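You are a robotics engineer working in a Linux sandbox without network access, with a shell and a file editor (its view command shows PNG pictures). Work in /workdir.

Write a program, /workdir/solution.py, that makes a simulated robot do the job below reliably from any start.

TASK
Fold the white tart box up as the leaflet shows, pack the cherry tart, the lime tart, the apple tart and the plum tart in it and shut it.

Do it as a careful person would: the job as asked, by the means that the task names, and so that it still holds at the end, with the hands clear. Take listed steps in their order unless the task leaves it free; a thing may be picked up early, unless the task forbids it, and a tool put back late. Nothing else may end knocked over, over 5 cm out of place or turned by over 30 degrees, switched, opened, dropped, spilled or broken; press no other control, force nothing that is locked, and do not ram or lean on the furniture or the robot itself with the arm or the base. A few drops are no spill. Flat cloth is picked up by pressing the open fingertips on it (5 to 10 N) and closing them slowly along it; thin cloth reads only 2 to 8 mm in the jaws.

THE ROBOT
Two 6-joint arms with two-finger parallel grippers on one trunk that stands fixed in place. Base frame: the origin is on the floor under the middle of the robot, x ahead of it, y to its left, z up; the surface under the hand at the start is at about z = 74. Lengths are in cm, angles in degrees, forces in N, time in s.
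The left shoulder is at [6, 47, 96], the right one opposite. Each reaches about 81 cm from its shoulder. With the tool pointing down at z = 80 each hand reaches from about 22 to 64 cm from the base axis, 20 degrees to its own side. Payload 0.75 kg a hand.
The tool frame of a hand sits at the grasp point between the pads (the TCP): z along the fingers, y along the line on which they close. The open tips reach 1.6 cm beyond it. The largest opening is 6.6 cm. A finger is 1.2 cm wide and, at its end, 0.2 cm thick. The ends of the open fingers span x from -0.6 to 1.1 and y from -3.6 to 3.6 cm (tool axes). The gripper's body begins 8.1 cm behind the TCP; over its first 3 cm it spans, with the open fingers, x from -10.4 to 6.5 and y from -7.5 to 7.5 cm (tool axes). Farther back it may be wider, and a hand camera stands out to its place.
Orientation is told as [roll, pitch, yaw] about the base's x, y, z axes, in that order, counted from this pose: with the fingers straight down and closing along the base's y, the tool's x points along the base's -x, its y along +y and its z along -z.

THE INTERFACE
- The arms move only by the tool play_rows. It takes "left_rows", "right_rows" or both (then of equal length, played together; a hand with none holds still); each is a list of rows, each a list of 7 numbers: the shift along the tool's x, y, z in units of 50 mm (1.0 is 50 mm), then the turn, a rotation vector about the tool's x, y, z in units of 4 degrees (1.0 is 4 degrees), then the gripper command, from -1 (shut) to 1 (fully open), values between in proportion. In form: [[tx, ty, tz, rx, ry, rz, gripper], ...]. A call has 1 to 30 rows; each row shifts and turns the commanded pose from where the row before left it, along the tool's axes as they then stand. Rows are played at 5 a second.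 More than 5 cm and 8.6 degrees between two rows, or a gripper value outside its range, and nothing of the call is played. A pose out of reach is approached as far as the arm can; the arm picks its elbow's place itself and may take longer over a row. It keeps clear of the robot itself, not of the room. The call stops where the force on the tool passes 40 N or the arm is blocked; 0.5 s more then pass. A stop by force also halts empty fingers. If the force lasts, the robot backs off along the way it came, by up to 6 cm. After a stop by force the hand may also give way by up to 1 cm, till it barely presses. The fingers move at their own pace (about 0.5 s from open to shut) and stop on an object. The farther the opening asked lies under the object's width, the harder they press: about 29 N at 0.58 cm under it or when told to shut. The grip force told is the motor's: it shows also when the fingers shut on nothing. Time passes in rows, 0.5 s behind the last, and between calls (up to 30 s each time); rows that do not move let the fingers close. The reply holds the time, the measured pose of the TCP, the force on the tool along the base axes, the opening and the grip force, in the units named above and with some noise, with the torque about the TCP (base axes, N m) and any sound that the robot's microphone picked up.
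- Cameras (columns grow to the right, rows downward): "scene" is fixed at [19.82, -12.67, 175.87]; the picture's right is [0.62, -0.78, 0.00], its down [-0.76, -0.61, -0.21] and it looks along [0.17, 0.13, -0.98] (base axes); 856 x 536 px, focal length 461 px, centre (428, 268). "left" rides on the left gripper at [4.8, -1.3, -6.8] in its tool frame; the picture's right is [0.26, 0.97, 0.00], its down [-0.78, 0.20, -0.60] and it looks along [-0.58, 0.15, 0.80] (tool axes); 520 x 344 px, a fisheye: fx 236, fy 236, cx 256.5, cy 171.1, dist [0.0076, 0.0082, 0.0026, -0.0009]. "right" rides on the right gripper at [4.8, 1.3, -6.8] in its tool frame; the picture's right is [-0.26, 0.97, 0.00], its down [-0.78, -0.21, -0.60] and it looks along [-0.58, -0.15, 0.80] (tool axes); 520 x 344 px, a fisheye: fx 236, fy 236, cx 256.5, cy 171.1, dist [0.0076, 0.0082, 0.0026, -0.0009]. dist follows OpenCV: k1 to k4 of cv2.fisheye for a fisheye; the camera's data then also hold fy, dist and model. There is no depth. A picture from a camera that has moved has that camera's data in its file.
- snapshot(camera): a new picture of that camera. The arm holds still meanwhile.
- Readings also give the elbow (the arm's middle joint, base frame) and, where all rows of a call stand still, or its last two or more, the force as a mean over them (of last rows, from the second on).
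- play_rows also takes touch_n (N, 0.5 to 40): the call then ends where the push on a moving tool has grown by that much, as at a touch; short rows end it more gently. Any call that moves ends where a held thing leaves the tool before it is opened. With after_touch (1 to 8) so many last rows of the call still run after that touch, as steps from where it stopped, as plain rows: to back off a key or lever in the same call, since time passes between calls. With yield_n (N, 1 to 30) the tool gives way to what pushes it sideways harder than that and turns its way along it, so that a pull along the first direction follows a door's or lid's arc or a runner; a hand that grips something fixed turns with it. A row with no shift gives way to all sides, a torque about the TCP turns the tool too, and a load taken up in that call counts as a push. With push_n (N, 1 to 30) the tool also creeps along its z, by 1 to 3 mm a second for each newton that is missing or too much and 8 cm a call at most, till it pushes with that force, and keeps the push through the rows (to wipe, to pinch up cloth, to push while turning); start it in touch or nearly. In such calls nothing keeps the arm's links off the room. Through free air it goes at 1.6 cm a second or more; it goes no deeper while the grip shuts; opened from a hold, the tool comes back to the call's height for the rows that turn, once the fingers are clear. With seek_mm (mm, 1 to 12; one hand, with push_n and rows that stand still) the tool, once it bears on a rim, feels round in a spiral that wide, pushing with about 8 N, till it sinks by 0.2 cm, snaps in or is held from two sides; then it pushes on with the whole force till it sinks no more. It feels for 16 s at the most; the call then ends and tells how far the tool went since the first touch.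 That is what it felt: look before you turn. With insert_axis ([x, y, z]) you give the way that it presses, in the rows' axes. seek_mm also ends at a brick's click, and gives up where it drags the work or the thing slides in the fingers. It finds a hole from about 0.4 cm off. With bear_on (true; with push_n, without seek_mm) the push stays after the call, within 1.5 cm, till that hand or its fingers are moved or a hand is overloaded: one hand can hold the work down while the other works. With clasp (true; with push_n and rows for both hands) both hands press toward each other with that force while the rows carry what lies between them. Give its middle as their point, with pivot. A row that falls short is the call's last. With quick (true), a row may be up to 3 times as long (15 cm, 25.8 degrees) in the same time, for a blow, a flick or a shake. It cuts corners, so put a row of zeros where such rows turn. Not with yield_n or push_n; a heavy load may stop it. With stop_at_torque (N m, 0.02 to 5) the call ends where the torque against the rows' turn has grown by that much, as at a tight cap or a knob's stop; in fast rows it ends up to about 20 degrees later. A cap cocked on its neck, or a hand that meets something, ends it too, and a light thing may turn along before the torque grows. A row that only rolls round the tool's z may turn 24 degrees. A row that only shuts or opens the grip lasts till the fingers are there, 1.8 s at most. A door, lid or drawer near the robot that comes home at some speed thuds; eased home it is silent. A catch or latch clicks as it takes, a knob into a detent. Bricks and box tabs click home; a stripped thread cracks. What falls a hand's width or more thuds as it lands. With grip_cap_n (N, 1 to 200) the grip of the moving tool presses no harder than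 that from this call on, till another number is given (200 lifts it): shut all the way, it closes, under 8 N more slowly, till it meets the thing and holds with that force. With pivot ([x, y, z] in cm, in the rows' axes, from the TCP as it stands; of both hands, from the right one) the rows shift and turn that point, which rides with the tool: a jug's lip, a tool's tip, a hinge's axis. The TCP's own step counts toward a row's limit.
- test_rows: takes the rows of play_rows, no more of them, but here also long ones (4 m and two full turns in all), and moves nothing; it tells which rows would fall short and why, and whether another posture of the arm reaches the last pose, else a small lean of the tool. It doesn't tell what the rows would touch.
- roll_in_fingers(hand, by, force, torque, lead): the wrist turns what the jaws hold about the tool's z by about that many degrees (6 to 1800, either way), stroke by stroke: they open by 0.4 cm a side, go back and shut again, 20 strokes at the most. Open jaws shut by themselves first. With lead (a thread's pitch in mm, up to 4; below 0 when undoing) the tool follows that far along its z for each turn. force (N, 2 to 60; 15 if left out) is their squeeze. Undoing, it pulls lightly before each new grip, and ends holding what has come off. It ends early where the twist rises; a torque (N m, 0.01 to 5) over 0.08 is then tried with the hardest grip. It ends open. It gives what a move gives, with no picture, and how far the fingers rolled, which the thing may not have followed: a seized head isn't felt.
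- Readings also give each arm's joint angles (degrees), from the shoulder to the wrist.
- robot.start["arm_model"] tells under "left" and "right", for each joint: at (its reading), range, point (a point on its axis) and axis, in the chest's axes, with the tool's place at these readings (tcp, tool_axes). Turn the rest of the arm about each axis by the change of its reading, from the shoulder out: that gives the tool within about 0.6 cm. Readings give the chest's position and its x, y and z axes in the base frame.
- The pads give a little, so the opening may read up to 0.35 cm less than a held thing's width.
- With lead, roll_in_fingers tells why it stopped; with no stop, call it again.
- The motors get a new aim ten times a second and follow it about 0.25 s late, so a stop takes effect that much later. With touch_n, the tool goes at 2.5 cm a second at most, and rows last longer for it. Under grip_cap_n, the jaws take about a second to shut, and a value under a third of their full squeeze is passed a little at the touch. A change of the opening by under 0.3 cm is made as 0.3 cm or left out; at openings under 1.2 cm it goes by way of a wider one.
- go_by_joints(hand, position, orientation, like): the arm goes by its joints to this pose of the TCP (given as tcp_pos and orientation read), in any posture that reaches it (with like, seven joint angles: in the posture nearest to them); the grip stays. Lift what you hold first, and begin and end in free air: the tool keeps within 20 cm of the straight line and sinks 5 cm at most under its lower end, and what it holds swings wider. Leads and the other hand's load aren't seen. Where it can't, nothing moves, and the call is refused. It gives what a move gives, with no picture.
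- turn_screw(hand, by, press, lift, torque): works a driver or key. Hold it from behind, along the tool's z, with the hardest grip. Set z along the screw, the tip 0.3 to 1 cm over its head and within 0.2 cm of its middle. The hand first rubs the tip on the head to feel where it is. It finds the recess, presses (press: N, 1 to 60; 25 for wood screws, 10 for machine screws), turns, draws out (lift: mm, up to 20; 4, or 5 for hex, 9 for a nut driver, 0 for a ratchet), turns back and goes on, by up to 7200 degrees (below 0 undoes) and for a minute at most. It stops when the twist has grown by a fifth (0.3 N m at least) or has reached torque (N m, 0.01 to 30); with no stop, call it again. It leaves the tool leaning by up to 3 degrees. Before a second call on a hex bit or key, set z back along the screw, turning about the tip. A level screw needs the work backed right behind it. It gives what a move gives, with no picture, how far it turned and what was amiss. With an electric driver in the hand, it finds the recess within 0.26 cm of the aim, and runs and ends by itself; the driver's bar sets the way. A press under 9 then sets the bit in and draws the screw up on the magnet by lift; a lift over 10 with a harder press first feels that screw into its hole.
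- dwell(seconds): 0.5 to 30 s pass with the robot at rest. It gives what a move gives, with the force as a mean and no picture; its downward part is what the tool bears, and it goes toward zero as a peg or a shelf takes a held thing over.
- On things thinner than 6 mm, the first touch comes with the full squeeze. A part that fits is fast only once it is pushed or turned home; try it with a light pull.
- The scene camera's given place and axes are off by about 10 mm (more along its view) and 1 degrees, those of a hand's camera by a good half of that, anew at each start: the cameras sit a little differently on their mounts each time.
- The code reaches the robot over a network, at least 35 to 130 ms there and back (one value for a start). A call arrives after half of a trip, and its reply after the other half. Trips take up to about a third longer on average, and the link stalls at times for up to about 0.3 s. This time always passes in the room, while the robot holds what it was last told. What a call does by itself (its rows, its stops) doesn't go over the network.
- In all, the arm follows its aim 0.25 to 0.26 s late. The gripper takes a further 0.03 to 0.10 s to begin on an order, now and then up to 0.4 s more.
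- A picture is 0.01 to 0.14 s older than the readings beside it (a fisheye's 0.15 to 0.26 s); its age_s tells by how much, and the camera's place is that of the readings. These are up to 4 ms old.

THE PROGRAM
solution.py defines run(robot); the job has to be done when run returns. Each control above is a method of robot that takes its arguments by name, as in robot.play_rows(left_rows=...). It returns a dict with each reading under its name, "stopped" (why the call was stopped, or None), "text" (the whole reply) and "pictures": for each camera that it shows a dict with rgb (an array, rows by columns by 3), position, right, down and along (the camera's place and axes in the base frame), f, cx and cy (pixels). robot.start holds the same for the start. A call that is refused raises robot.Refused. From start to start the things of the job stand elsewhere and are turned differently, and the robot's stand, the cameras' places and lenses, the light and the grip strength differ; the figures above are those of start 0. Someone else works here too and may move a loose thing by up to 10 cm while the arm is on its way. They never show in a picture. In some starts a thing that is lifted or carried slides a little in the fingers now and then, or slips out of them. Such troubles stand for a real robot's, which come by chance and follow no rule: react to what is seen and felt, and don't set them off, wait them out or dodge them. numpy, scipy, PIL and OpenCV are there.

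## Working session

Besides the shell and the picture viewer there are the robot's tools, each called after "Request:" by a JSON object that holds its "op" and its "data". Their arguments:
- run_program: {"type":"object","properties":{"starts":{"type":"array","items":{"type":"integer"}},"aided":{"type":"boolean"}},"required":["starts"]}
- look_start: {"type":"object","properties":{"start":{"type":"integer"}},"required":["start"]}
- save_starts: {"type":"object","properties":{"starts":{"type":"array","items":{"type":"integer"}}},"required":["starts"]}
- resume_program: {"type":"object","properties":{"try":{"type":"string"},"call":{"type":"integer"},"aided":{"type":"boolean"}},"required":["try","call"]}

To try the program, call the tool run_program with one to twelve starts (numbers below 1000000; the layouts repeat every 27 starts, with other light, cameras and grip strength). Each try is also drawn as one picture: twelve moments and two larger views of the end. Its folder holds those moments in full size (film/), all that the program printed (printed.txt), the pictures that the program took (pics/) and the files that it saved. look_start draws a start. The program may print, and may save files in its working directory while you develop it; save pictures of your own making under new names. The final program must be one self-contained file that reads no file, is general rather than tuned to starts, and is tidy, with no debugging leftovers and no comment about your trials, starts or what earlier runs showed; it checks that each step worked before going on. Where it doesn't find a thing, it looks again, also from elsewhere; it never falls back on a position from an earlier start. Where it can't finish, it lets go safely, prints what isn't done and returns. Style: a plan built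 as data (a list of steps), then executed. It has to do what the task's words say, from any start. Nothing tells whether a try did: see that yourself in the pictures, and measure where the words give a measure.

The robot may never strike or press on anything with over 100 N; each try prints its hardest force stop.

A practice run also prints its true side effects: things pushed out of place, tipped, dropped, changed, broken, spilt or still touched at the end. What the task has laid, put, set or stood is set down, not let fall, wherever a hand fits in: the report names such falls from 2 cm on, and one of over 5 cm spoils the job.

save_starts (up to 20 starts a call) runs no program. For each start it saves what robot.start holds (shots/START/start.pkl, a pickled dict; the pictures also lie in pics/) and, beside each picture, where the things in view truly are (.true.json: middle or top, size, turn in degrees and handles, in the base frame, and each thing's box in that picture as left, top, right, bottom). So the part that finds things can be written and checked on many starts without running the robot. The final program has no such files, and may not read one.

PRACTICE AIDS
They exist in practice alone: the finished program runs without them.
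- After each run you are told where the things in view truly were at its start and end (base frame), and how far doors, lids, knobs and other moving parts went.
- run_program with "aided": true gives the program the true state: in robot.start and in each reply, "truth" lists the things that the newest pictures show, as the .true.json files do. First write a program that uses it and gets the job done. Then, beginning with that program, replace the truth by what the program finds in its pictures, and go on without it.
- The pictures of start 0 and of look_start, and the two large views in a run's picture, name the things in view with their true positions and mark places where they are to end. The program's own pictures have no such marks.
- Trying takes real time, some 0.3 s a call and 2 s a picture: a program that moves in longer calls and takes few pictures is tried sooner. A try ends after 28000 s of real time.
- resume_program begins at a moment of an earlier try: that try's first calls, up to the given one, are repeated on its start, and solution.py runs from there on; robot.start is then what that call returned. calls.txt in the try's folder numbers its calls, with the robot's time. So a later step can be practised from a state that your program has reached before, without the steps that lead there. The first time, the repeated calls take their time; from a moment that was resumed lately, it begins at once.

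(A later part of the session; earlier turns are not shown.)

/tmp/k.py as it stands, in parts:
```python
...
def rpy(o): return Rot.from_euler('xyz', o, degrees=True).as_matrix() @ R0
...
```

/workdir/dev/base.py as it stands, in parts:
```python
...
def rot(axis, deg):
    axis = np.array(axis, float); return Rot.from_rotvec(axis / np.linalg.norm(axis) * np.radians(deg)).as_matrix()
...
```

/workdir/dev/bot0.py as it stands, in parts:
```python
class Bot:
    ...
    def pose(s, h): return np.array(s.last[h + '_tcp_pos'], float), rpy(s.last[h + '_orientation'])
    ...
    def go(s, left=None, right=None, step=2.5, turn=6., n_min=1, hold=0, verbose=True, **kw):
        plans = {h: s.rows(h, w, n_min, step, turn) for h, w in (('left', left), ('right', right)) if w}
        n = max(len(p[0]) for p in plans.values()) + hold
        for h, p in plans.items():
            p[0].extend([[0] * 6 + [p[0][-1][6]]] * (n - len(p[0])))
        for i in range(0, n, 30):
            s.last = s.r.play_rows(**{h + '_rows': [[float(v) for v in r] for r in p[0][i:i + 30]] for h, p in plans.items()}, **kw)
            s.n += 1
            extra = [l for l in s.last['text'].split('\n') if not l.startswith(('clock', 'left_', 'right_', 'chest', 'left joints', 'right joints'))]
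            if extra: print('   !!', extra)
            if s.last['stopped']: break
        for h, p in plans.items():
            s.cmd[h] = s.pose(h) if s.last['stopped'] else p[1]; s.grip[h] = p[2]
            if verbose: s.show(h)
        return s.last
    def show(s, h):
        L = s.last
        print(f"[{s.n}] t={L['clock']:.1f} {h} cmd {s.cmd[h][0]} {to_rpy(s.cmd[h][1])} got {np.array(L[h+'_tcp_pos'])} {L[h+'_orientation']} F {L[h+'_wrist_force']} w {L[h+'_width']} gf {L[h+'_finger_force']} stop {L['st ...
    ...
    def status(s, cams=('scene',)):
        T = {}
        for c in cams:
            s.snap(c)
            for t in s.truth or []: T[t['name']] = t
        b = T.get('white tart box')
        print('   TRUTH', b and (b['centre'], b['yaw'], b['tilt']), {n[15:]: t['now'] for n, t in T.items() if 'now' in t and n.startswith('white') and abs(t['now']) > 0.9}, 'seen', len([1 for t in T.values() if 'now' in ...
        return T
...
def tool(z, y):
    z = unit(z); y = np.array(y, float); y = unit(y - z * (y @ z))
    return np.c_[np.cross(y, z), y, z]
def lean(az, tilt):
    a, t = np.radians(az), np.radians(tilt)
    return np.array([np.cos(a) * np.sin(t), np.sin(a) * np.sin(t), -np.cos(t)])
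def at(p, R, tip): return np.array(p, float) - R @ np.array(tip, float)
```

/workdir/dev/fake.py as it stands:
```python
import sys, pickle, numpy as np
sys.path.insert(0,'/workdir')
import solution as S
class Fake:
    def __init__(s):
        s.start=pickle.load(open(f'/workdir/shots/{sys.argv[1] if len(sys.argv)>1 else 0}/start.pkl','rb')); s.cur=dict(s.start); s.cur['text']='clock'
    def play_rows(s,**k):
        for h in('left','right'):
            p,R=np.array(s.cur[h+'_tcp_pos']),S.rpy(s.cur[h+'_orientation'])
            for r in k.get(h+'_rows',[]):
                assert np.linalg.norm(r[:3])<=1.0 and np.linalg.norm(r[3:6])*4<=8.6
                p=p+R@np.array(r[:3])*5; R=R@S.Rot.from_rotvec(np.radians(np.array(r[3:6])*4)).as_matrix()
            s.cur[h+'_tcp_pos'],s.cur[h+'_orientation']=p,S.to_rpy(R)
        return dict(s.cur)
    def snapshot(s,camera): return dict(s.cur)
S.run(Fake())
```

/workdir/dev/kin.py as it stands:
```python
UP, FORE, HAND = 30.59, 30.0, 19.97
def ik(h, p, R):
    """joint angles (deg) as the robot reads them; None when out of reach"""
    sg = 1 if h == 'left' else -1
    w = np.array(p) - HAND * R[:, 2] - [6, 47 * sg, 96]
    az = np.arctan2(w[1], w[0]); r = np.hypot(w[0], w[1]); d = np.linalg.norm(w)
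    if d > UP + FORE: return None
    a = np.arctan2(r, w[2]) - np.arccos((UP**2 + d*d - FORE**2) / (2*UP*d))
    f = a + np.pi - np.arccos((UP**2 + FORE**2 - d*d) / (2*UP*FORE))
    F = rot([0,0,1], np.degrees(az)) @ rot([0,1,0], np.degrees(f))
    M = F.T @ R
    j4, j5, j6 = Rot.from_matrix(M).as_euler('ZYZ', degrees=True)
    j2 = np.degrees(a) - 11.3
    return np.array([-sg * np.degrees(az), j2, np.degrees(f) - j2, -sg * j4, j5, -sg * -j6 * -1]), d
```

Request:
{"op": "run_program", "data": {"starts": [0], "aided": true}}

```text
start 0: the program ran to its end; ended at 15 s after 15 calls; force stops 0; side effects: tart box is still touched; picture: runs/008_start0/film.png
truly, at the start (base frame, cm): white tart box middle [47.6, 12.5, 74.1], turned -176.0 degrees; cherry tart middle [43.9, 37.9, 74.9], turned -152.0 degrees; white tart box inside top [47.6, 12.4, 74.3], turned -176.0 degrees; lime tart middle [33.6, -30.4, 74.9], turned -63.0 degrees; apple tart middle [30.5, 34.5, 74.9], turned -79.0 degrees; plum tart middle [58.9, -30.3, 74.9], turned -46.0 degrees; white tart box right lid wing middle [39.5, -9.4, 74.1], turned to 0.0 degrees (shut 90.0, open 0.0); white tart box right front ear middle [36.1, 22.5, 74.1], turned to -0.0 degrees (shut 90.0, open 0.0); white tart box front wall middle [46.8, 23.2, 74.1], turned to -0.0 degrees (shut 90.0, open 0.0); white tart box wall top middle [46.6, 26.1, 74.1], turned to -0.0 degrees (shut 90.0, open 0.0); white tart box right back ear middle [37.7, 1.1, 74.1], turned to 0.0 degrees (shut 90.0, open 0.0); white tart box inner wall middle [46.4, 29.0, 74.1], turned to -0.0 degrees (shut 90.0, open 0.0); white tart box right side middle [36.9, 11.7, 74.1], turned to -0.0 degrees (shut 90.0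, open 0.0); white tart box lid middle [49.1, -8.3, 74.1], turned to 0.0 degrees (shut 90.0, open 0.0); white tart box back wall middle [48.4, 1.8, 74.1], turned to -0.0 degrees (shut 90.0, open 0.0); white tart box lid flap middle [49.9, -18.0, 74.1], turned to 0.0 degrees (shut 90.0, open 0.0)
truly, at the end (base frame, cm): white tart box middle [48.0, 12.6, 74.1], turned -176.0 degrees; cherry tart middle [43.9, 37.9, 74.9], turned -152.0 degrees; white tart box inside top [48.0, 12.4, 74.3], turned -176.0 degrees; lime tart middle [33.6, -30.4, 74.9], turned -63.0 degrees; apple tart middle [30.5, 34.5, 74.9], turned -79.0 degrees; plum tart middle [58.9, -30.3, 74.9], turned -46.0 degrees; white tart box right side middle [37.3, 11.8, 74.2], turned to 0.6 degrees (shut 90.0, open 0.0); white tart box back wall middle [48.8, 1.9, 74.1], turned to 0.1 degrees (shut 90.0, open 0.0); white tart box right front ear middle [36.5, 22.5, 74.2], turned to 0.1 degrees (shut 90.0, open 0.0); white tart box left side middle [58.7, 13.4, 74.2], turned to 0.0 degrees (shut 90.0, open 0.0); white tart box right back ear middle [38.1, 1.1, 74.2], turned to 0.1 degrees (shut 90.0, open 0.0); white tart box left back ear middle [59.5, 2.7, 74.2], turned to 0.1 degrees (shut 90.0, open 0.0); white tart box front wall middle [47.2, 23.3, 74.2], turned to 0.0 degrees (shut 90.0, open 0.0); white tart box lid middle [49.6, -8.3, 74.2], turned to -0.0 degrees (shut 90.0, open 0.0); white tart box wall top middle [47.0, 26.1, 74.2], turned to -0.0 degrees (shut 90.0, open 0.0); white tart box left front ear middle [57.9, 24.1, 74.2], turned to -0.0 degrees (shut 90.0, open 0.0)
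truly, parts that move: white tart box right lid wing turns from 90 (shut) to 0 (open) degrees: 0 at the start, 0 to 0 on the way, 0 at the end; white tart box right front ear turns from 90 (shut) to 0 (open) degrees: -0 at the start, -0 to 0.1 on the way, 0.1 at the end; white tart box front wall turns from 90 (shut) to 0 (open) degrees: -0 at the start, -0 to -0 on the way, 0 at the end; white tart box wall top turns from 90 (shut) to 0 (open) degrees: -0 at the start, -0 to -0 on the way, -0 at the end; white tart box right back ear turns from 90 (shut) to 0 (open) degrees: 0 at the start, 0 to 0.1 on the way, 0.1 at the end; white tart box inner wall turns from 90 (shut) to 0 (open) degrees: -0 at the start, -0 to -0 on the way, -0 at the end; white tart box right side turns from 90 (shut) to 0 (open) degrees: -0 at the start, -0 to 5.2 on the way, 0.6 at the end; white tart box lid turns from 90 (shut) to 0 (open) degrees: 0 at the start, 0 to 0 on the way, -0 at the end
[1] t=3.6 left cmd [34.41 12.58 79.61] [ 45.  -0. -86.] got [34.44 12.78 79.99] [45.2, 0.4, -86.1] F [-1.8, 2.7, 2.4] w 6.59 gf 0.2 stop None
[1] t=3.6 right cmd [48.75  7.05 77.61] [  0. -40.  70.] got [48.61  7.21 77.58] [0.6, -39.6, 69.5] F [-6.6, -7.4, 2.6] w 6.59 gf 0.2 stop None
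[2] t=5.5 left cmd [34.41 12.58 77.91] [ 45.  -0. -86.] got [34.53 12.66 78.22] [45.3, 0.4, -86.2] F [-2.3, 3.6, 3.4] w 6.59 gf 0.1 stop None
[2] t=5.5 right cmd [48.34  5.82 73.81] [  0. -40.  70.] got [48.84  7.23 77.12] [0.1, -43.2, 69.5] F [-0.1, -0.6, 15.4] w 6.59 gf 0.1 stop None
   tips [33.21 12.6  74.61] [49.07  7.85 75.54]
   TRUTH ([47.7, 12.6, 74.1], -176.0, 0) {} seen 10
[5] t=7.0 left cmd [35.9  12.68 77.56] [ 45.  -0. -86.] got [35.97 12.7  77.88] [45.2, 0.0, -85.8] F [-2.4, 4.1, 2.9] w 6.59 gf 0.1 stop None
   tips [-12.92   1.01   0.27]
[6] t=8.3 left cmd [36.9  12.75 77.56] [ 45.  -0. -86.] got [36.32 12.63 77.89] [45.1, 0.4, -86.5] F [-8.2, 6.3, 6.3] w 6.59 gf 0.0 stop None
   tips [-12.58   0.95   0.28]
[7] t=9.7 left cmd [37.4  12.79 77.56] [ 45.  -0. -86.] got [36.54 12.49 77.87] [44.9, 0.3, -86.7] F [-9.7, 6.9, 8.0] w 6.59 gf 0.1 stop None
   tips [-12.38   0.8    0.27]
   TRUTH ([48.0, 12.6, 74.1], -176.0, 0) {} seen 10
[9] t=11.1 left cmd [37.4  12.79 78.21] [ 45.  -0. -86.] got [36.54 12.46 77.87] [44.8, 0.7, -87.0] F [-4.8, 1.7, 0.3] w 6.59 gf 0.1 stop None
   tips [-12.39   0.8    0.27]
[10] t=12.4 left cmd [37.5  12.8  78.81] [ 45.  -0. -86.] got [36.56 12.49 78.02] [44.4, 1.0, -87.2] F [-3.3, -0.2, -3.6] w 6.59 gf 0.0 stop None
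   tips [-12.39   0.85   0.43]
   TRUTH ([48.0, 12.6, 74.1], -176.0, 0) {'right side': 1.4} seen 10
[12] t=13.8 left cmd [37.7  12.81 79.41] [ 45.  -0. -86.] got [36.61 12.5  78.36] [44.1, 1.1, -87.2] F [-4.5, -1.4, -5.1] w 6.59 gf 0.1 stop None
   tips [-12.36   0.86   0.78]
   TRUTH ([48.0, 12.6, 74.1], -176.0, 0) {'right side': 5.2} seen 10
[14] t=15.3 left cmd [38.3  12.85 80.11] [ 45.  -0. -86.] got [38.05 13.17 79.4 ] [44.7, 1.1, -86.1] F [0.0, 0.4, -4.3] w 6.59 gf 0.0 stop None
   tips [-10.84   1.41   1.8 ]
   TRUTH ([48.0, 12.6, 74.1], -176.0, 0) {} seen 10
```

```bash
cd /workdir/dev && cat > e5.py <<'EOF'
def run(robot):
    b = Bot(robot)
    c = np.array([47.7, 12.6, 74.]); B = rot([0,0,1], 4)
    W = lambda u, v, z=0: c + B @ np.array([u, v, z])
    Rl = tool(lean(4, 45), B @ [1, 0, 0])
    b.cmd['left'] = (at(W(-14.6, .9, .3), Rl, [0, -3.5, 1.6]), Rl); b.grip = {'left': 1, 'right': 1}
    Rl = tool(lean(4, 20), B @ [1, 0, 0])
    tl = [0, -2.2, 1.6]; g = 0.3
    def mv(pts, **k):
        b.go(left=[(at(W(u, 1, z), Rl, tl), Rl, g) for u, z in pts], **k)
        print('   tips', B.T @ (b.pose('left')[0] + b.pose('left')[1] @ tl - c))
    mv([(-15, 2)])
    mv([(-15, .0)], n_min=3, hold=2)
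    mv([(-13.2, -.1), (-12.4, -.1), (-11.5, -.1)], n_min=2, hold=2)
    b.status(('left',))
    r = 3.4
    arc = lambda a, r: (-8.15 - r * np.cos(np.radians(a)), 0.5 + r * np.sin(np.radians(a)) + .0)
    mv([arc(a, r) for a in (0, 10, 20)], hold=2); b.status(('left',))
    mv([arc(a, r) for a in (30, 40, 50)], hold=2); b.status(('left',))
    mv([arc(a, 4) for a in (60, 70, 80)], hold=2); b.status(('left',))
    mv([arc(80, 8)], hold=2); b.status(('left',))
    robot.dwell(seconds=3); b.status(('left',))
EOF
cat base.py kin.py bot0.py e5.py > ../solution.py
```

```text
(no output)
```

Request:
{"op": "resume_program", "data": {"try": "008_start0", "call": 2, "aided": true}}

```text
start 0: the program ran to its end; ended at 21 s after 14 calls; force stops 0; side effects: tart box is still touched; picture: runs/009_start0/film.png
truly, at the start (base frame, cm): white tart box middle [47.6, 12.5, 74.1], turned -176.0 degrees; cherry tart middle [43.9, 37.9, 74.9], turned -152.0 degrees; white tart box inside top [47.6, 12.4, 74.3], turned -176.0 degrees; lime tart middle [33.6, -30.4, 74.9], turned -63.0 degrees; apple tart middle [30.5, 34.5, 74.9], turned -79.0 degrees; plum tart middle [58.9, -30.3, 74.9], turned -46.0 degrees; white tart box right lid wing middle [39.5, -9.4, 74.1], turned to 0.0 degrees (shut 90.0, open 0.0); white tart box right front ear middle [36.1, 22.5, 74.1], turned to -0.0 degrees (shut 90.0, open 0.0); white tart box front wall middle [46.8, 23.2, 74.1], turned to -0.0 degrees (shut 90.0, open 0.0); white tart box wall top middle [46.6, 26.1, 74.1], turned to -0.0 degrees (shut 90.0, open 0.0); white tart box right back ear middle [37.7, 1.1, 74.1], turned to 0.0 degrees (shut 90.0, open 0.0); white tart box inner wall middle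 [46.4, 29.0, 74.1], turned to -0.0 degrees (shut 90.0, open 0.0); white tart box right side middle [36.9, 11.7, 74.1], turned to -0.0 degrees (shut 90.0, open 0.0); white tart box lid middle [49.1, -8.3, 74.1], turned to 0.0 degrees (shut 90.0, open 0.0); white tart box back wall middle [48.4, 1.8, 74.1], turned to -0.0 degrees (shut 90.0, open 0.0); white tart box lid flap middle [49.9, -18.0, 74.1], turned to 0.0 degrees (shut 90.0, open 0.0)
truly, at the end (base frame, cm): white tart box middle [47.9, 12.6, 74.1], turned -176.0 degrees; cherry tart middle [43.9, 37.9, 74.9], turned -152.0 degrees; white tart box inside top [47.9, 12.4, 74.3], turned -176.0 degrees; lime tart middle [33.6, -30.4, 74.9], turned -63.0 degrees; plum tart middle [58.9, -30.3, 74.9], turned -46.0 degrees; white tart box back wall middle [48.7, 1.9, 74.1], turned to 0.1 degrees (shut 90.0, open 0.0); white tart box right side middle [37.2, 11.9, 74.2], turned to 0.6 degrees (shut 90.0, open 0.0); white tart box left side middle [58.6, 13.3, 74.2], turned to 0.0 degrees (shut 90.0, open 0.0); white tart box right back ear middle [38.0, 1.2, 74.2], turned to 0.1 degrees (shut 90.0, open 0.0); white tart box left back ear middle [59.3, 2.7, 74.2], turned to 0.0 degrees (shut 90.0, open 0.0); white tart box right front ear middle [36.5, 22.6, 74.2], turned to 0.0 degrees (shut 90.0, open 0.0); white tart box front wall middle [47.2, 23.3, 74.2], turned to 0.0 degrees (shut 90.0, open 0.0); white tart box lid middle [49.4, -8.3, 74.2], turned to -0.0 degrees (shut 90.0, open 0.0); white tart box wall top middle [47.0, 26.2, 74.2], turned to -0.0 degrees (shut 90.0, open 0.0); white tart box left front ear middle [57.9, 24.1, 74.2], turned to -0.0 degrees (shut 90.0, open 0.0); white tart box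 right lid wing middle [39.7, -9.3, 74.1], turned to 0.0 degrees (shut 90.0, open 0.0)
truly, parts that move: white tart box right lid wing turns from 90 (shut) to 0 (open) degrees: 0 at the start, 0 to 0 on the way, 0 at the end; white tart box right front ear turns from 90 (shut) to 0 (open) degrees: -0 at the start, -0 to -0 on the way, 0 at the end; white tart box front wall turns from 90 (shut) to 0 (open) degrees: -0 at the start, -0 to -0 on the way, 0 at the end; white tart box wall top turns from 90 (shut) to 0 (open) degrees: -0 at the start, -0 to -0 on the way, -0 at the end; white tart box right back ear turns from 90 (shut) to 0 (open) degrees: 0 at the start, 0 to 0.1 on the way, 0.1 at the end; white tart box inner wall turns from 90 (shut) to 0 (open) degrees: -0 at the start, -0 to -0 on the way, -0 at the end; white tart box right side turns from 90 (shut) to 0 (open) degrees: -0 at the start, -0 to 5.3 on the way, 0.6 at the end; white tart box lid turns from 90 (shut) to 0 (open) degrees: 0 at the start, 0 to 0 on the way, -0 at the end
[1] t=7.1 left cmd [34.18 12.66 78.26] [ 20.   0. -86.] got [34.02 13.16 77.48] [20.0, 1.2, -86.2] F [-0.4, 0.6, -2.0] w 4.29 gf 0.1 stop None
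   tips [-15.13   1.57   1.22]
[2] t=8.6 left cmd [34.18 12.66 76.26] [ 20.   0. -86.] got [34.2  12.82 76.52] [20.3, 0.5, -86.2] F [-3.2, 3.5, 2.4] w 4.29 gf 0.1 stop None
   tips [-14.96   1.19   0.26]
[3] t=10.8 left cmd [37.67 12.9  76.16] [ 20.   0. -86.] got [36.39 12.63 76.3 ] [19.7, 1.0, -87.2] F [-13.7, 9.5, 9.2] w 4.41 gf 3.5 stop None
   tips [-12.81   0.89   0.05]
   TRUTH ([47.8, 12.6, 74.1], -176.0, 0) {} seen 10
[5] t=12.4 left cmd [37.83 12.91 77.92] [ 20.   0. -86.] got [36.5 12.7 76.8] [19.1, 1.5, -87.1] F [-4.5, -1.7, -4.5] w 4.37 gf 1.7 stop None
   tips [-12.72   0.97   0.57]
   TRUTH ([47.9, 12.6, 74.1], -176.0, 0) {'right side': 5.3} seen 10
[7] t=14.0 left cmd [38.84 12.98 79.36] [ 20.   0. -86.] got [38.57 13.35 78.49] [19.6, 1.3, -86.2] F [-0.2, -0.1, -4.1] w 4.29 gf 0.1 stop None
   tips [-10.59   1.44   2.25]
   TRUTH ([47.9, 12.6, 74.1], -176.0, 0) {} seen 10
[9] t=15.6 left cmd [40.32 13.09 80.7 ] [ 20.   0. -86.] got [40.01 13.32 80.05] [19.6, 1.1, -86.1] F [-2.1, 0.4, -2.2] w 4.29 gf 0.0 stop None
   tips [-9.16  1.3   3.81]
   TRUTH ([47.9, 12.6, 74.1], -176.0, 0) {} seen 10
[11] t=17.0 left cmd [39.63 13.04 84.63] [ 20.   0. -86.] got [39.55 13.61 83.7 ] [19.5, 1.4, -85.7] F [0.2, 0.7, -3.9] w 4.29 gf 0.1 stop None
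   tips [-9.6   1.62  7.46]
   TRUTH ([47.9, 12.6, 74.1], -176.0, 0) {} seen 10
   TRUTH ([47.9, 12.6, 74.1], -176.0, 0) {} seen 10
```

```bash
cd /workdir/dev && python3 - <<'EOF'
s=open('bot0.py').read()
s=s.replace("""            if verbose: s.show(h)
""","""            if verbose: s.show(h)
        s.log.append(({h: s.cmd[h] for h in s.cmd}, {k: v for k, v in s.last.items() if k not in ('pictures', 'truth')}))
        pickle.dump(s.log, open('log.pkl', 'wb'))
""").replace("        s.n = 0\n","        s.n = 0; s.log = []\n")
open('bot0.py','w').write(s)
EOF
cat > e6.py <<'EOF'
def run(robot):
    b = Bot(robot)
    rng = np.random.default_rng(1)
    for k in range(5):
        pose = {}
        for h, sg in (('left', 1), ('right', -1)):
            p = np.array([rng.uniform(33, 50), sg * rng.uniform(14, 25), rng.uniform(84, 90)])
            az = -sg * rng.uniform(20, 90)
            pose[h] = (p, tool(lean(az, rng.uniform(5, 40)), rot([0,0,1], az + rng.uniform(-50, 50)) @ [0, 1, 0]))
        b.go(left=[pose['left']], right=[pose['right']], step=4.5, turn=8, hold=3, verbose=False)
        for j in range(3):
            w = {h: [(pose[h][0] + rng.normal(0, 1.2, 3), Rot.from_rotvec(rng.normal(0, .04, 3)).as_matrix() @ pose[h][1])] for h in pose}
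            b.go(**w, n_min=2, hold=3, verbose=False)
        b.go(left=[b.cmd['left']], right=[b.cmd['right']], n_min=5, verbose=False)
EOF
cat base.py kin.py bot0.py e6.py > ../solution.py; python3 fake.py 1| grep '!!'
```

```text
(no output)
```

Request:
{"op": "run_program", "data": {"starts": [1,2,3,4]}}

```text
start 1: the program ran to its end; ended at 48 s after 25 calls; force stops 0; side effects: none; picture: runs/010_start1/film.png
truly, at the start (base frame, cm): white tart box middle [46.0, -3.2, 74.1], turned 167.0 degrees; cherry tart middle [38.0, 24.3, 74.9], turned -160.0 degrees; lime tart middle [34.4, -39.6, 74.9], turned -102.0 degrees; apple tart middle [49.5, 24.5, 74.9], turned -151.0 degrees; plum tart middle [70.4, -31.1, 74.9], turned 100.0 degrees; white tart box right front ear middle [37.9, 9.6, 74.1], turned to -0.0 degrees (shut 90.0, open 0.0); white tart box right side middle [35.5, -0.9, 74.1], turned to -0.0 degrees (shut 90.0, open 0.0); white tart box front wall middle [48.3, 7.3, 74.1], turned to -0.0 degrees (shut 90.0, open 0.0); white tart box wall top middle [48.9, 10.1, 74.1], turned to -0.0 degrees (shut 90.0, open 0.0); white tart box inner wall middle [49.6, 12.9, 74.1], turned to -0.0 degrees (shut 90.0, open 0.0); white tart box right back ear middle [33.2, -11.3, 74.1], turned to 0.0 degrees (shut 90.0, open 0.0); white tart box right lid wing middle [31.9, -21.8, 74.1], turned to 0.0 degrees (shut 90.0, open 0.0); white tart box lid middle [41.4, -23.6, 74.1], turned to 0.0 degrees (shut 90.0, open 0.0); white tart box back wall middle [43.6, -13.7, 74.1], turned to -0.0 degrees (shut 90.0, open 0.0); white tart box left front ear middle [58.8, 5.0, 74.1], turned to -0.0 degrees (shut 90.0, open 0.0); white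 tart box lid flap middle [39.3, -33.1, 74.1], turned to 0.0 degrees (shut 90.0, open 0.0)
truly, at the end (base frame, cm): white tart box middle [46.0, -3.2, 74.1], turned 167.0 degrees; cherry tart middle [38.0, 24.3, 74.9], turned -160.0 degrees; white tart box inside top [45.9, -3.4, 74.3], turned 167.0 degrees; lime tart middle [34.4, -39.6, 74.9], turned -102.0 degrees; apple tart middle [49.5, 24.5, 74.9], turned -151.0 degrees; plum tart middle [70.4, -31.1, 74.9], turned 100.0 degrees; white tart box lid middle [41.4, -23.6, 74.1], turned to 0.0 degrees (shut 90.0, open 0.0); white tart box right front ear middle [37.9, 9.6, 74.1], turned to -0.0 degrees (shut 90.0, open 0.0); white tart box back wall middle [43.6, -13.7, 74.1], turned to -0.0 degrees (shut 90.0, open 0.0); white tart box right lid wing middle [31.9, -21.8, 74.1], turned to 0.0 degrees (shut 90.0, open 0.0); white tart box left lid wing middle [50.8, -26.0, 74.1], turned to 0.0 degrees (shut 90.0, open 0.0); white tart box right back ear middle [33.2, -11.3, 74.1], turned to 0.0 degrees (shut 90.0, open 0.0); white tart box left back ear middle [54.1, -15.9, 74.1], turned to 0.0 degrees (shut 90.0, open 0.0); white tart box lid flap middle [39.3, -33.1, 74.1], turned to 0.0 degrees (shut 90.0, open 0.0); white tart box inner wall middle [49.6, 12.9, 74.1], turned to -0.0 degrees (shut 90.0, open 0.0); white tart box wall top middle [48.9, 10.1, 74.1], turned to -0.0 degrees (shut 90.0, open 0.0)
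truly, parts that move: white tart box right front ear turns from 90 (shut) to 0 (open) degrees: -0 at the start, -0 to -0 on the way, -0 at the end; white tart box right side turns from 90 (shut) to 0 (open) degrees: -0 at the start, -0 to -0 on the way, -0 at the end; white tart box front wall turns from 90 (shut) to 0 (open) degrees: -0 at the start, -0 to -0 on the way, -0 at the end; white tart box wall top turns from 90 (shut) to 0 (open) degrees: -0 at the start, -0 to -0 on the way, -0 at the end; white tart box inner wall turns from 90 (shut) to 0 (open) degrees: -0 at the start, -0 to -0 on the way, -0 at the end; white tart box right back ear turns from 90 (shut) to 0 (open) degrees: 0 at the start, 0 to 0 on the way, 0 at the end; white tart box right lid wing turns from 90 (shut) to 0 (open) degrees: 0 at the start, 0 to 0 on the way, 0 at the end; white tart box lid turns from 90 (shut) to 0 (open) degrees: 0 at the start, 0 to 0 on the way, 0 at the end

start 2: the program ran to its end; ended at 49 s after 25 calls; force stops 0; side effects: none; picture: runs/010_start2/film.png
truly, at the start (base frame, cm): white tart box middle [48.3, 7.0, 74.1], turned 149.0 degrees; cherry tart middle [48.7, 32.5, 74.9], turned 16.0 degrees; white tart box inside top [48.2, 6.9, 74.3], turned 149.0 degrees; lime tart middle [35.6, -31.1, 74.9], turned 121.0 degrees; apple tart middle [61.1, 36.8, 74.9], turned 121.0 degrees; plum tart middle [62.8, -27.5, 74.9], turned -142.0 degrees; white tart box right side middle [39.1, 12.5, 74.1], turned to -0.0 degrees (shut 90.0, open 0.0); white tart box right front ear middle [44.6, 21.7, 74.1], turned to -0.0 degrees (shut 90.0, open 0.0); white tart box right back ear middle [33.6, 3.3, 74.1], turned to 0.0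 degrees (shut 90.0, open 0.0); white tart box front wall middle [53.8, 16.2, 74.1], turned to -0.0 degrees (shut 90.0, open 0.0); white tart box wall top middle [55.3, 18.7, 74.1], turned to -0.0 degrees (shut 90.0, open 0.0); white tart box right lid wing middle [29.1, -6.3, 74.1], turned to 0.0 degrees (shut 90.0, open 0.0); white tart box inner wall middle [56.7, 21.1, 74.1], turned to -0.0 degrees (shut 90.0, open 0.0); white tart box lid middle [37.6, -11.0, 74.1], turned to 0.0 degrees (shut 90.0, open 0.0); white tart box back wall middle [42.8, -2.2, 74.1], turned to -0.0 degrees (shut 90.0, open 0.0); white tart box lid flap middle [32.6, -19.3, 74.1], turned to 0.0 degrees (shut 90.0, open 0.0)
truly, at the end (base frame, cm): white tart box middle [48.3, 7.0, 74.1], turned 149.0 degrees; cherry tart middle [48.7, 32.5, 74.9], turned 16.0 degrees; white tart box inside top [48.2, 6.9, 74.3], turned 149.0 degrees; lime tart middle [35.6, -31.1, 74.9], turned 121.0 degrees; apple tart middle [61.1, 36.8, 74.9], turned 121.0 degrees; plum tart middle [62.8, -27.5, 74.9], turned -142.0 degrees; white tart box right side middle [39.1, 12.5, 74.1], turned to -0.0 degrees (shut 90.0, open 0.0); white tart box left lid wing middle [45.7, -16.2, 74.1], turned to 0.0 degrees (shut 90.0, open 0.0); white tart box right front ear middle [44.6, 21.7, 74.1], turned to -0.0 degrees (shut 90.0, open 0.0); white tart box lid flap middle [32.6, -19.3, 74.1], turned to 0.0 degrees (shut 90.0, open 0.0); white tart box lid middle [37.6, -11.0, 74.1], turned to 0.0 degrees (shut 90.0, open 0.0); white tart box right back ear middle [33.6, 3.3, 74.1], turned to 0.0 degrees (shut 90.0, open 0.0); white tart box left back ear middle [52.0, -7.7, 74.1], turned to 0.0 degrees (shut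 90.0, open 0.0); white tart box back wall middle [42.8, -2.2, 74.1], turned to -0.0 degrees (shut 90.0, open 0.0); white tart box right lid wing middle [29.1, -6.3, 74.1], turned to 0.0 degrees (shut 90.0, open 0.0); white tart box front wall middle [53.8, 16.2, 74.1], turned to -0.0 degrees (shut 90.0, open 0.0)
truly, parts that move: white tart box right side turns from 90 (shut) to 0 (open) degrees: -0 at the start, -0 to -0 on the way, -0 at the end; white tart box right front ear turns from 90 (shut) to 0 (open) degrees: -0 at the start, -0 to -0 on the way, -0 at the end; white tart box right back ear turns from 90 (shut) to 0 (open) degrees: 0 at the start, 0 to 0 on the way, 0 at the end; white tart box front wall turns from 90 (shut) to 0 (open) degrees: -0 at the start, -0 to -0 on the way, -0 at the end; white tart box wall top turns from 90 (shut) to 0 (open) degrees: -0 at the start, -0 to -0 on the way, -0 at the end; white tart box right lid wing turns from 90 (shut) to 0 (open) degrees: 0 at the start, 0 to 0 on the way, 0 at the end; white tart box inner wall turns from 90 (shut) to 0 (open) degrees: -0 at the start, -0 to -0 on the way, -0 at the end; white tart box lid turns from 90 (shut) to 0 (open) degrees: 0 at the start, 0 to 0 on the way, 0 at the end

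start 3: the program ran to its end; ended at 48 s after 25 calls; force stops 0; side effects: none; picture: runs/010_start3/film.png
truly, at the start (base frame, cm): white tart box middle [41.6, 5.5, 74.1], turned 166.0 degrees; cherry tart middle [39.0, 33.4, 74.9], turned 62.0 degrees; white tart box inside top [41.5, 5.3, 74.3], turned 166.0 degrees; lime tart middle [47.4, -30.0, 74.9], turned 151.0 degrees; apple tart middle [65.1, 19.4, 74.9], turned 47.0 degrees; plum tart middle [56.6, -31.3, 74.9], turned 171.0 degrees; white tart box right front ear middle [33.8, 18.5, 74.1], turned to -0.0 degrees (shut 90.0, open 0.0); white tart box wall top middle [44.8, 18.7, 74.1], turned to -0.0 degrees (shut 90.0, open 0.0); white tart box front wall middle [44.1, 15.9, 74.1], turned to -0.0 degrees (shut 90.0, open 0.0); white tart box inner wall middle [45.5, 21.5, 74.1], turned to -0.0 degrees (shut 90.0, open 0.0); white tart box lid middle [36.5, -14.8, 74.1], turned to 0.0 degrees (shut 90.0, open 0.0); white tart box right side middle [31.2, 8.1, 74.1], turned to -0.0 degrees (shut 90.0, open 0.0); white tart box right lid wing middle [27.1, -12.8, 74.1], turned to 0.0 degrees (shut 90.0, open 0.0); white tart box back wall middle [39.0, -4.9, 74.1], turned to -0.0 degrees (shut 90.0, open 0.0); white tart box right back ear middle [28.6, -2.3, 74.1], turned to 0.0 degrees (shut 90.0, open 0.0); white tart box lid flap middle [34.2, -24.3, 74.1], turned to 0.0 degrees (shut 90.0, open 0.0)
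truly, at the end (base frame, cm): white tart box middle [41.6, 5.5, 74.1], turned 166.0 degrees; cherry tart middle [39.0, 33.4, 74.9], turned 62.0 degrees; white tart box inside top [41.5, 5.3, 74.3], turned 166.0 degrees; lime tart middle [47.4, -30.0, 74.9], turned 151.0 degrees; apple tart middle [65.1, 19.4, 74.9], turned 47.0 degrees; plum tart middle [56.6, -31.3, 74.9], turned 171.0 degrees; white tart box right front ear middle [33.8, 18.5, 74.1], turned to -0.0 degrees (shut 90.0, open 0.0); white tart box right side middle [31.2, 8.1, 74.1], turned to -0.0 degrees (shut 90.0, open 0.0); white tart box left lid wing middle [45.9, -17.4, 74.1], turned to 0.0 degrees (shut 90.0, open 0.0); white tart box front wall middle [44.1, 15.9, 74.1], turned to -0.0 degrees (shut 90.0, open 0.0); white tart box wall top middle [44.8, 18.7, 74.1], turned to -0.0 degrees (shut 90.0, open 0.0); white tart box lid middle [36.5, -14.8, 74.1], turned to 0.0 degrees (shut 90.0, open 0.0); white tart box inner wall middle [45.5, 21.5, 74.1], turned to -0.0 degrees (shut 90.0, open 0.0); white tart box lid flap middle [34.2, -24.3, 74.1], turned to 0.0 degrees (shut 90.0, open 0.0); white tart box left back ear middle [49.4, -7.4, 74.1], turned to 0.0 degrees (shut 90.0, open 0.0); white tart box back wall middle [39.0, -4.9, 74.1], turned to -0.0 degrees (shut 90.0, open 0.0)
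truly, parts that move: white tart box right front ear turns from 90 (shut) to 0 (open) degrees: -0 at the start, -0 to -0 on the way, -0 at the end; white tart box wall top turns from 90 (shut) to 0 (open) degrees: -0 at the start, -0 to -0 on the way, -0 at the end; white tart box front wall turns from 90 (shut) to 0 (open) degrees: -0 at the start, -0 to -0 on the way, -0 at the end; white tart box inner wall turns from 90 (shut) to 0 (open) degrees: -0 at the start, -0 to -0 on the way, -0 at the end; white tart box lid turns from 90 (shut) to 0 (open) degrees: 0 at the start, 0 to 0 on the way, 0 at the end; white tart box right side turns from 90 (shut) to 0 (open) degrees: -0 at the start, -0 to -0 on the way, -0 at the end; white tart box right lid wing turns from 90 (shut) to 0 (open) degrees: 0 at the start, 0 to 0 on the way, 0 at the end; white tart box back wall turns from 90 (shut) to 0 (open) degrees: -0 at the start, -0 to -0 on the way, -0 at the end

start 4: the program ran to its end; ended at 47 s after 25 calls; force stops 0; side effects: none; picture: runs/010_start4/film.png
truly, at the start (base frame, cm): white tart box middle [43.7, -1.0, 74.1], turned 159.0 degrees; cherry tart middle [36.4, 21.4, 74.9], turned 28.0 degrees; white tart box inside top [43.6, -1.2, 74.3], turned 159.0 degrees; lime tart middle [37.1, -41.4, 74.9], turned -41.0 degrees; apple tart middle [61.9, 27.5, 74.9], turned 132.0 degrees; plum tart middle [54.0, -35.3, 74.9], turned 133.0 degrees; white tart box lid middle [36.3, -20.6, 74.1], turned to 0.0 degrees (shut 90.0, open 0.0); white tart box left lid wing middle [45.2, -24.3, 74.1], turned to 0.0 degrees (shut 90.0, open 0.0); white tart box lid flap middle [32.8, -29.7, 74.1], turned to 0.0 degrees (shut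 90.0, open 0.0); white tart box back wall middle [39.9, -11.0, 74.1], turned to -0.0 degrees (shut 90.0, open 0.0); white tart box right lid wing middle [27.1, -17.5, 74.1], turned to 0.0 degrees (shut 90.0, open 0.0); white tart box left back ear middle [49.9, -14.8, 74.1], turned to 0.0 degrees (shut 90.0, open 0.0); white tart box right back ear middle [29.9, -7.2, 74.1], turned to 0.0 degrees (shut 90.0, open 0.0); white tart box left side middle [53.7, -4.8, 74.1], turned to -0.0 degrees (shut 90.0, open 0.0); white tart box right side middle [33.7, 2.8, 74.1], turned to -0.0 degrees (shut 90.0, open 0.0); white tart box right front ear middle [37.5, 12.8, 74.1], turned to -0.0 degrees (shut 90.0, open 0.0)
truly, at the end (base frame, cm): white tart box middle [43.7, -1.0, 74.1], turned 159.0 degrees; cherry tart middle [36.4, 21.4, 74.9], turned 28.0 degrees; white tart box inside top [43.6, -1.2, 74.3], turned 159.0 degrees; lime tart middle [37.1, -41.4, 74.9], turned -41.0 degrees; apple tart middle [61.9, 27.5, 74.9], turned 132.0 degrees; plum tart middle [54.0, -35.3, 74.9], turned 133.0 degrees; white tart box right front ear middle [37.5, 12.8, 74.1], turned to -0.0 degrees (shut 90.0, open 0.0); white tart box left lid wing middle [45.2, -24.3, 74.1], turned to 0.0 degrees (shut 90.0, open 0.0); white tart box lid middle [36.3, -20.6, 74.1], turned to 0.0 degrees (shut 90.0, open 0.0); white tart box back wall middle [39.9, -11.0, 74.1], turned to -0.0 degrees (shut 90.0, open 0.0); white tart box left back ear middle [49.9, -14.8, 74.1], turned to 0.0 degrees (shut 90.0, open 0.0); white tart box lid flap middle [32.8, -29.7, 74.1], turned to 0.0 degrees (shut 90.0, open 0.0); white tart box right side middle [33.7, 2.8, 74.1], turned to -0.0 degrees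 (shut 90.0, open 0.0); white tart box right lid wing middle [27.1, -17.5, 74.1], turned to 0.0 degrees (shut 90.0, open 0.0); white tart box inner wall middle [49.5, 14.4, 74.1], turned to -0.0 degrees (shut 90.0, open 0.0); white tart box wall top middle [48.5, 11.7, 74.1], turned to -0.0 degrees (shut 90.0, open 0.0)
truly, parts that move: white tart box lid turns from 90 (shut) to 0 (open) degrees: 0 at the start, 0 to 0 on the way, 0 at the end; white tart box left lid wing turns from 90 (shut) to 0 (open) degrees: 0 at the start, 0 to 0 on the way, 0 at the end; white tart box lid flap turns from 90 (shut) to 0 (open) degrees: 0 at the start, 0 to 0 on the way, 0 at the end; white tart box back wall turns from 90 (shut) to 0 (open) degrees: -0 at the start, -0 to -0 on the way, -0 at the end; white tart box right lid wing turns from 90 (shut) to 0 (open) degrees: 0 at the start, 0 to 0 on the way, 0 at the end; white tart box left back ear turns from 90 (shut) to 0 (open) degrees: 0 at the start, 0 to 0 on the way, 0 at the end; white tart box right back ear turns from 90 (shut) to 0 (open) degrees: 0 at the start, 0 to 0 on the way, 0 at the end; white tart box left side turns from 90 (shut) to 0 (open) degrees: -0 at the start, -0 to -0 on the way, -0 at the end
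```

```bash
ls /workdir/runs
```

```text
003_start0
004_start0
005_start0
006_start0
007_start0
008_start0
009_start0
010_start1
010_start2
010_start3
010_start4
```

```bash
cd /workdir/dev && cat >> kin.py <<'EOF'
def jac(h, p, R):
    """6x6 Jacobian (cm, rad) for the joints as they are read"""
    sg = 1 if h == 'left' else -1
    q = ik(h, p, R)[0]; S = np.array([6, 47 * sg, 96.]); Z = np.array([0, 0, 1.])
    A = rot(Z, -sg * q[0]); n = A @ [0, 1, 0]
    E = S + UP * (A @ rot([0,1,0], q[1] + 11.3) @ Z); F = A @ rot([0,1,0], q[1] + q[2]); Wp = E + FORE * (F @ Z)
    ax = [-sg * Z, n, n, -sg * (F @ Z), F @ rot(Z, -sg * q[3]) @ [0, 1, 0], -sg * R[:, 2]]
    pt = [S, S, E, Wp, Wp, Wp]
    return np.array([np.r_[np.cross(a, p - o), a] for a, o in zip(ax, pt)]).T
EOF
cat base.py kin.py > /tmp/k.py; cat >> /tmp/k.py <<'EOF'
import matplotlib
EOF
python3 -c "import matplotlib; print(matplotlib.__version__)"; cat base.py kin.py > /tmp/k.py; cat >> /tmp/k.py <<'EOF'
for s in (1,2,3,4):
  log=pickle.load(open(f'/workdir/runs/010_start{s}/log.pkl','rb'))
  for h in('left','right'):
    D=[];T=[];V=[];prev=None
    for cmd,L in log:
        p,R=np.array(L[h+'_tcp_pos']),rpy(L[h+'_orientation'])
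        J=jac(h,p,R)
        e=np.r_[cmd[h][0]-p,Rot.from_matrix(cmd[h][1]@R.T).as_rotvec()]
        D.append(np.degrees(np.linalg.solve(J,e))); Jm=J.copy(); Jm[:3]/=100
        T.append(-Jm.T@np.r_[L[h+'_wrist_force'],L[h+'_torque']])
    D=np.array(D);T=np.array(T)
    fit=[np.polyfit(D[:,j],T[:,j],1) for j in range(6)]
    print(s,h,'K Nm/deg',np.array([f[0] for f in fit]),'off deg',np.array([-f[1]/f[0] for f in fit]),'corr',np.array([np.corrcoef(D[:,j],T[:,j])[0,1] for j in range(6)]))
    print('     dq p10',np.percentile(D,10,0),'p90',np.percentile(D,90,0),'tau p10',np.percentile(T,10,0),'p90',np.percentile(T,90,0))
    if s==1 and h=='left': print(np.c_[D,T])
EOF
python3 /tmp/k.py
```

```text
1 left K Nm/deg [ 0.22  0.27  2.93  0.02 -0.96  0.02] off deg [-0.14  0.3  -0.06 -1.38  0.06 -0.12] corr [ 0.2   0.31  0.91  0.08 -0.28  0.21]
     dq p10 [-0.48 -0.79 -0.67 -0.93 -0.28 -0.18] p90 [ 0.21  0.53  0.48 -0.14  0.32  0.58] tau p10 [-0.38 -0.46 -1.9  -0.12 -1.03 -0.05] p90 [0.35 0.49 1.59 0.14 1.01 0.08]
[[-0.11  0.61  0.   -0.82  0.05  0.4  -0.52  1.23  0.93 -0.33  0.03 -0.06]
 [ 0.19  0.44  0.47 -0.69 -0.28  0.44  0.05  0.72  0.59  0.03  0.12  0.06]
 [ 0.04 -0.59  0.41 -0.08 -0.22  0.19  0.52 -0.12  1.53  0.13  0.96  0.13]
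 [-0.3   0.44 -0.38 -0.9  -0.21  0.2   0.17 -0.2  -1.69  0.14 -0.95 -0.07]
 [-0.29  0.41 -0.3  -0.89 -0.26  0.19 -0.12 -0.13 -1.38  0.08 -0.81 -0.02]
 [ 0.09 -0.75  0.28 -0.99 -0.22  0.62  0.16 -0.41  0.95  0.02  0.53  0.01]
 [-0.47  0.29  0.27 -0.95 -0.22  0.52 -0.58  1.6   1.14 -0.12  0.25 -0.01]
 [ 0.27 -0.8   0.25 -2.12  0.02  1.86  0.02 -0.4   1.25 -0.07  0.76 -0.04]
 [-0.5   0.53 -0.79 -0.75  0.3   0.4   0.17 -0.41 -1.68  0.11 -0.78  0.06]
 [-0.48  0.52 -0.72 -0.77  0.24  0.43  0.37  0.16 -1.36  0.1  -0.68  0.03]
 [ 0.22  0.51 -0.57 -0.53 -0.05  0.47  0.07 -0.41 -1.92  0.33 -1.01  0.13]
 [-0.19  0.62 -0.75 -0.9  -0.05  0.83 -0.07  0.13 -1.43  0.08 -1.    0.01]
 [ 0.27  0.47 -0.53 -0.35 -0.03  0.06 -0.28 -0.49 -1.89  0.17 -1.08 -0.03]
 [-0.24 -0.66  0.2  -0.48 -0.4   0.03  0.1  -0.38  1.26 -0.11  0.83 -0.02]
 [-0.22 -0.62  0.16 -0.49 -0.4   0.05  0.12 -0.19  1.34 -0.12  0.81 -0.05]
 [ 0.13  0.44 -0.58 -0.45  0.32  0.29 -0.06 -0.84 -1.95  0.05 -1.05  0.04]
 [-0.18 -0.78  0.15 -0.47  0.21  0.18  0.04 -0.41  1.43  0.05  1.04  0.07]
 [-0.32  0.39 -0.32 -0.31  0.1  -0.17 -0.32 -0.41 -1.91 -0.04 -1.23 -0.01]
 [ 0.1  -1.19  0.7  -0.5  -0.28  0.48  0.09 -0.19  1.68  0.02  1.23  0.03]
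 [ 0.08 -1.15  0.65 -0.5  -0.27  0.47  0.44 -0.38  1.63  0.14  1.26  0.08]
 [-0.01 -0.71  0.48  0.13 -0.02 -0.92  0.33 -0.32  1.1  -0.02  0.72 -0.07]
 [ 0.12 -0.71  0.32 -0.33  0.19  0.38  0.   -0.25  1.41  0.07  0.85  0.05]
 [-0.27  0.36 -0.52 -0.26  0.53 -0.12 -0.42 -0.25 -1.69 -0.15 -0.87 -0.03]
 [-0.49 -0.59  0.13 -0.15  0.33 -0.18 -0.1   0.13  1.74 -0.04  0.94  0.01]
 [-0.47 -0.57  0.09 -0.13  0.35 -0.28 -0.1  -0.58  0.98 -0.07  0.71 -0.04]]
1 right K Nm/deg [1.65 0.73 2.7  0.06 0.16 0.02] off deg [-0.11 -0.17  0.04 -0.34 -0.82  0.28] corr [0.75 0.53 0.88 0.17 0.06 0.26]
     dq p10 [-0.3  -0.78 -0.58 -0.76 -0.56 -0.36] p90 [0.17 0.36 0.63 0.09 0.13 0.58] tau p10 [-0.59 -0.67 -1.79 -0.21 -0.98 -0.05] p90 [0.55 1.08 1.65 0.16 0.94 0.05]
2 left K Nm/deg [ 1.04  0.22  3.1  -0.04 -2.39  0.06] off deg [-0.04 -0.19  0.06  0.01 -0.08 -0.11] corr [ 0.66  0.27  0.96 -0.13 -0.59  0.56]
     dq p10 [-0.35 -1.03 -0.5  -0.64 -0.43 -0.49] p90 [0.21 0.45 0.66 0.34 0.13 0.77] tau p10 [-0.52 -0.49 -1.79 -0.18 -1.03 -0.06] p90 [0.47 0.5  1.99 0.13 1.13 0.07]
2 right K Nm/deg [0.89 0.61 2.84 0.01 0.82 0.02] off deg [ 0.02  0.09 -0.08  0.35 -0.21  0.92] corr [0.57 0.61 0.91 0.03 0.27 0.31]
     dq p10 [-0.25 -0.66 -0.6  -1.46 -0.32 -0.25] p90 [ 0.28  0.54  0.43 -0.31  0.16  1.08] tau p10 [-0.57 -0.61 -1.6  -0.19 -0.85 -0.06] p90 [0.35 0.59 1.32 0.14 0.83 0.04]
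3 left K Nm/deg [ 1.05  0.17  3.4  -0.11  0.98  0.05] off deg [-0.19  0.95  0.02  0.45 -0.02 -0.37] corr [ 0.73  0.26  0.81 -0.28  0.26  0.46]
     dq p10 [-0.41 -0.98 -0.45 -0.37 -0.25 -0.96] p90 [0.27 0.4  0.38 0.52 0.31 0.46] tau p10 [-0.39 -0.6  -1.99 -0.11 -1.13 -0.07] p90 [0.67 0.4  1.64 0.2  1.05 0.07]
3 right K Nm/deg [ 1.05  0.57  2.47 -0.09  0.65  0.04] off deg [ 0.01  0.12 -0.12 -0.68 -0.1   0.69] corr [ 0.66  0.5   0.81 -0.23  0.28  0.49]
     dq p10 [-0.24 -0.79 -0.63 -0.88 -0.25 -0.11] p90 [ 0.31  0.57  0.4  -0.17  0.39  0.89] tau p10 [-0.43 -0.68 -1.71 -0.16 -0.81 -0.06] p90 [0.44 0.81 1.42 0.16 0.88 0.03]
4 left K Nm/deg [ 0.58  0.22  3.14 -0.04 -0.19  0.06] off deg [-0.03 -0.01  0.04 -0.6   0.22  0.25] corr [ 0.67  0.28  0.76 -0.17 -0.05  0.6 ]
     dq p10 [-0.46 -0.94 -0.48 -1.31 -0.45 -0.39] p90 [ 0.47  0.31  0.55 -0.29  0.26  1.08] tau p10 [-0.42 -0.58 -1.99 -0.08 -1.12 -0.06] p90 [0.37 0.45 1.76 0.15 1.12 0.06]
4 right K Nm/deg [0.54 0.54 2.1  0.03 0.16 0.06] off deg [ 0.2  -0.09 -0.09  0.52 -0.69  0.07] corr [0.47 0.52 0.8  0.08 0.07 0.66]
     dq p10 [-0.38 -0.95 -0.66 -0.31 -0.5  -0.75] p90 [0.33 0.55 0.61 0.36 0.29 0.7 ] tau p10 [-0.54 -0.69 -1.58 -0.17 -0.89 -0.05] p90 [0.24 0.86 1.53 0.13 0.78 0.06]Traceback (most recent call last):
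  File "<string>", line 1, in <module>
    import matplotlib; print(matplotlib.__version__)
    ^^^^^^^^^^^^^^^^^
ModuleNotFoundError: No module named 'matplotlib'
```

```bash
cd /workdir/dev && cat > e7.py <<'EOF'
def run(robot):
    b = Bot(robot)
    rng = np.random.default_rng(1)
    tip = [0, 0, 1.6]
    for spots in [{'left': ([54, 36], -15, 15, 0), 'right': ([45, -31], 20, 10, 0)}, {'left': ([54, 36], -60, 30, -70), 'right': ([45, -31], 70, 35, 80)}]:
        P = {h: (np.r_[s[0], 74.], tool(lean(s[1], s[2]), rot([0,0,1], s[3]) @ [0, 1, 0])) for h, s in spots.items()}
        w = lambda d: {h: [(at(P[h][0] + d, P[h][1], tip), P[h][1], -1)] for h in P}
        b.go(**w([0, 0, 10]), step=4.5, turn=8, verbose=False)
        b.go(**w([0, 0, 1]), hold=2)
        b.go(**w([0, 0, -1]), n_min=3, hold=3)
        for d in [[0, 0, -1.8], [0, 0, -2.5], [.8, 0, -2.5], [-.8, 0, -2.5], [0, 0, -2.5], [0, 1.2, -2.5], [0, -1.2, -2.5], [0, 0, -2.5], [0, 0, -1.5], [0, 0, -.5]]:
            b.go(**w(d), n_min=2, hold=3)
        b.go(**w([0, 0, 10]), verbose=False)
EOF
cat base.py kin.py bot0.py e7.py > ../solution.py; python3 fake.py 0| grep '!!'
```

```text
(no output)
```

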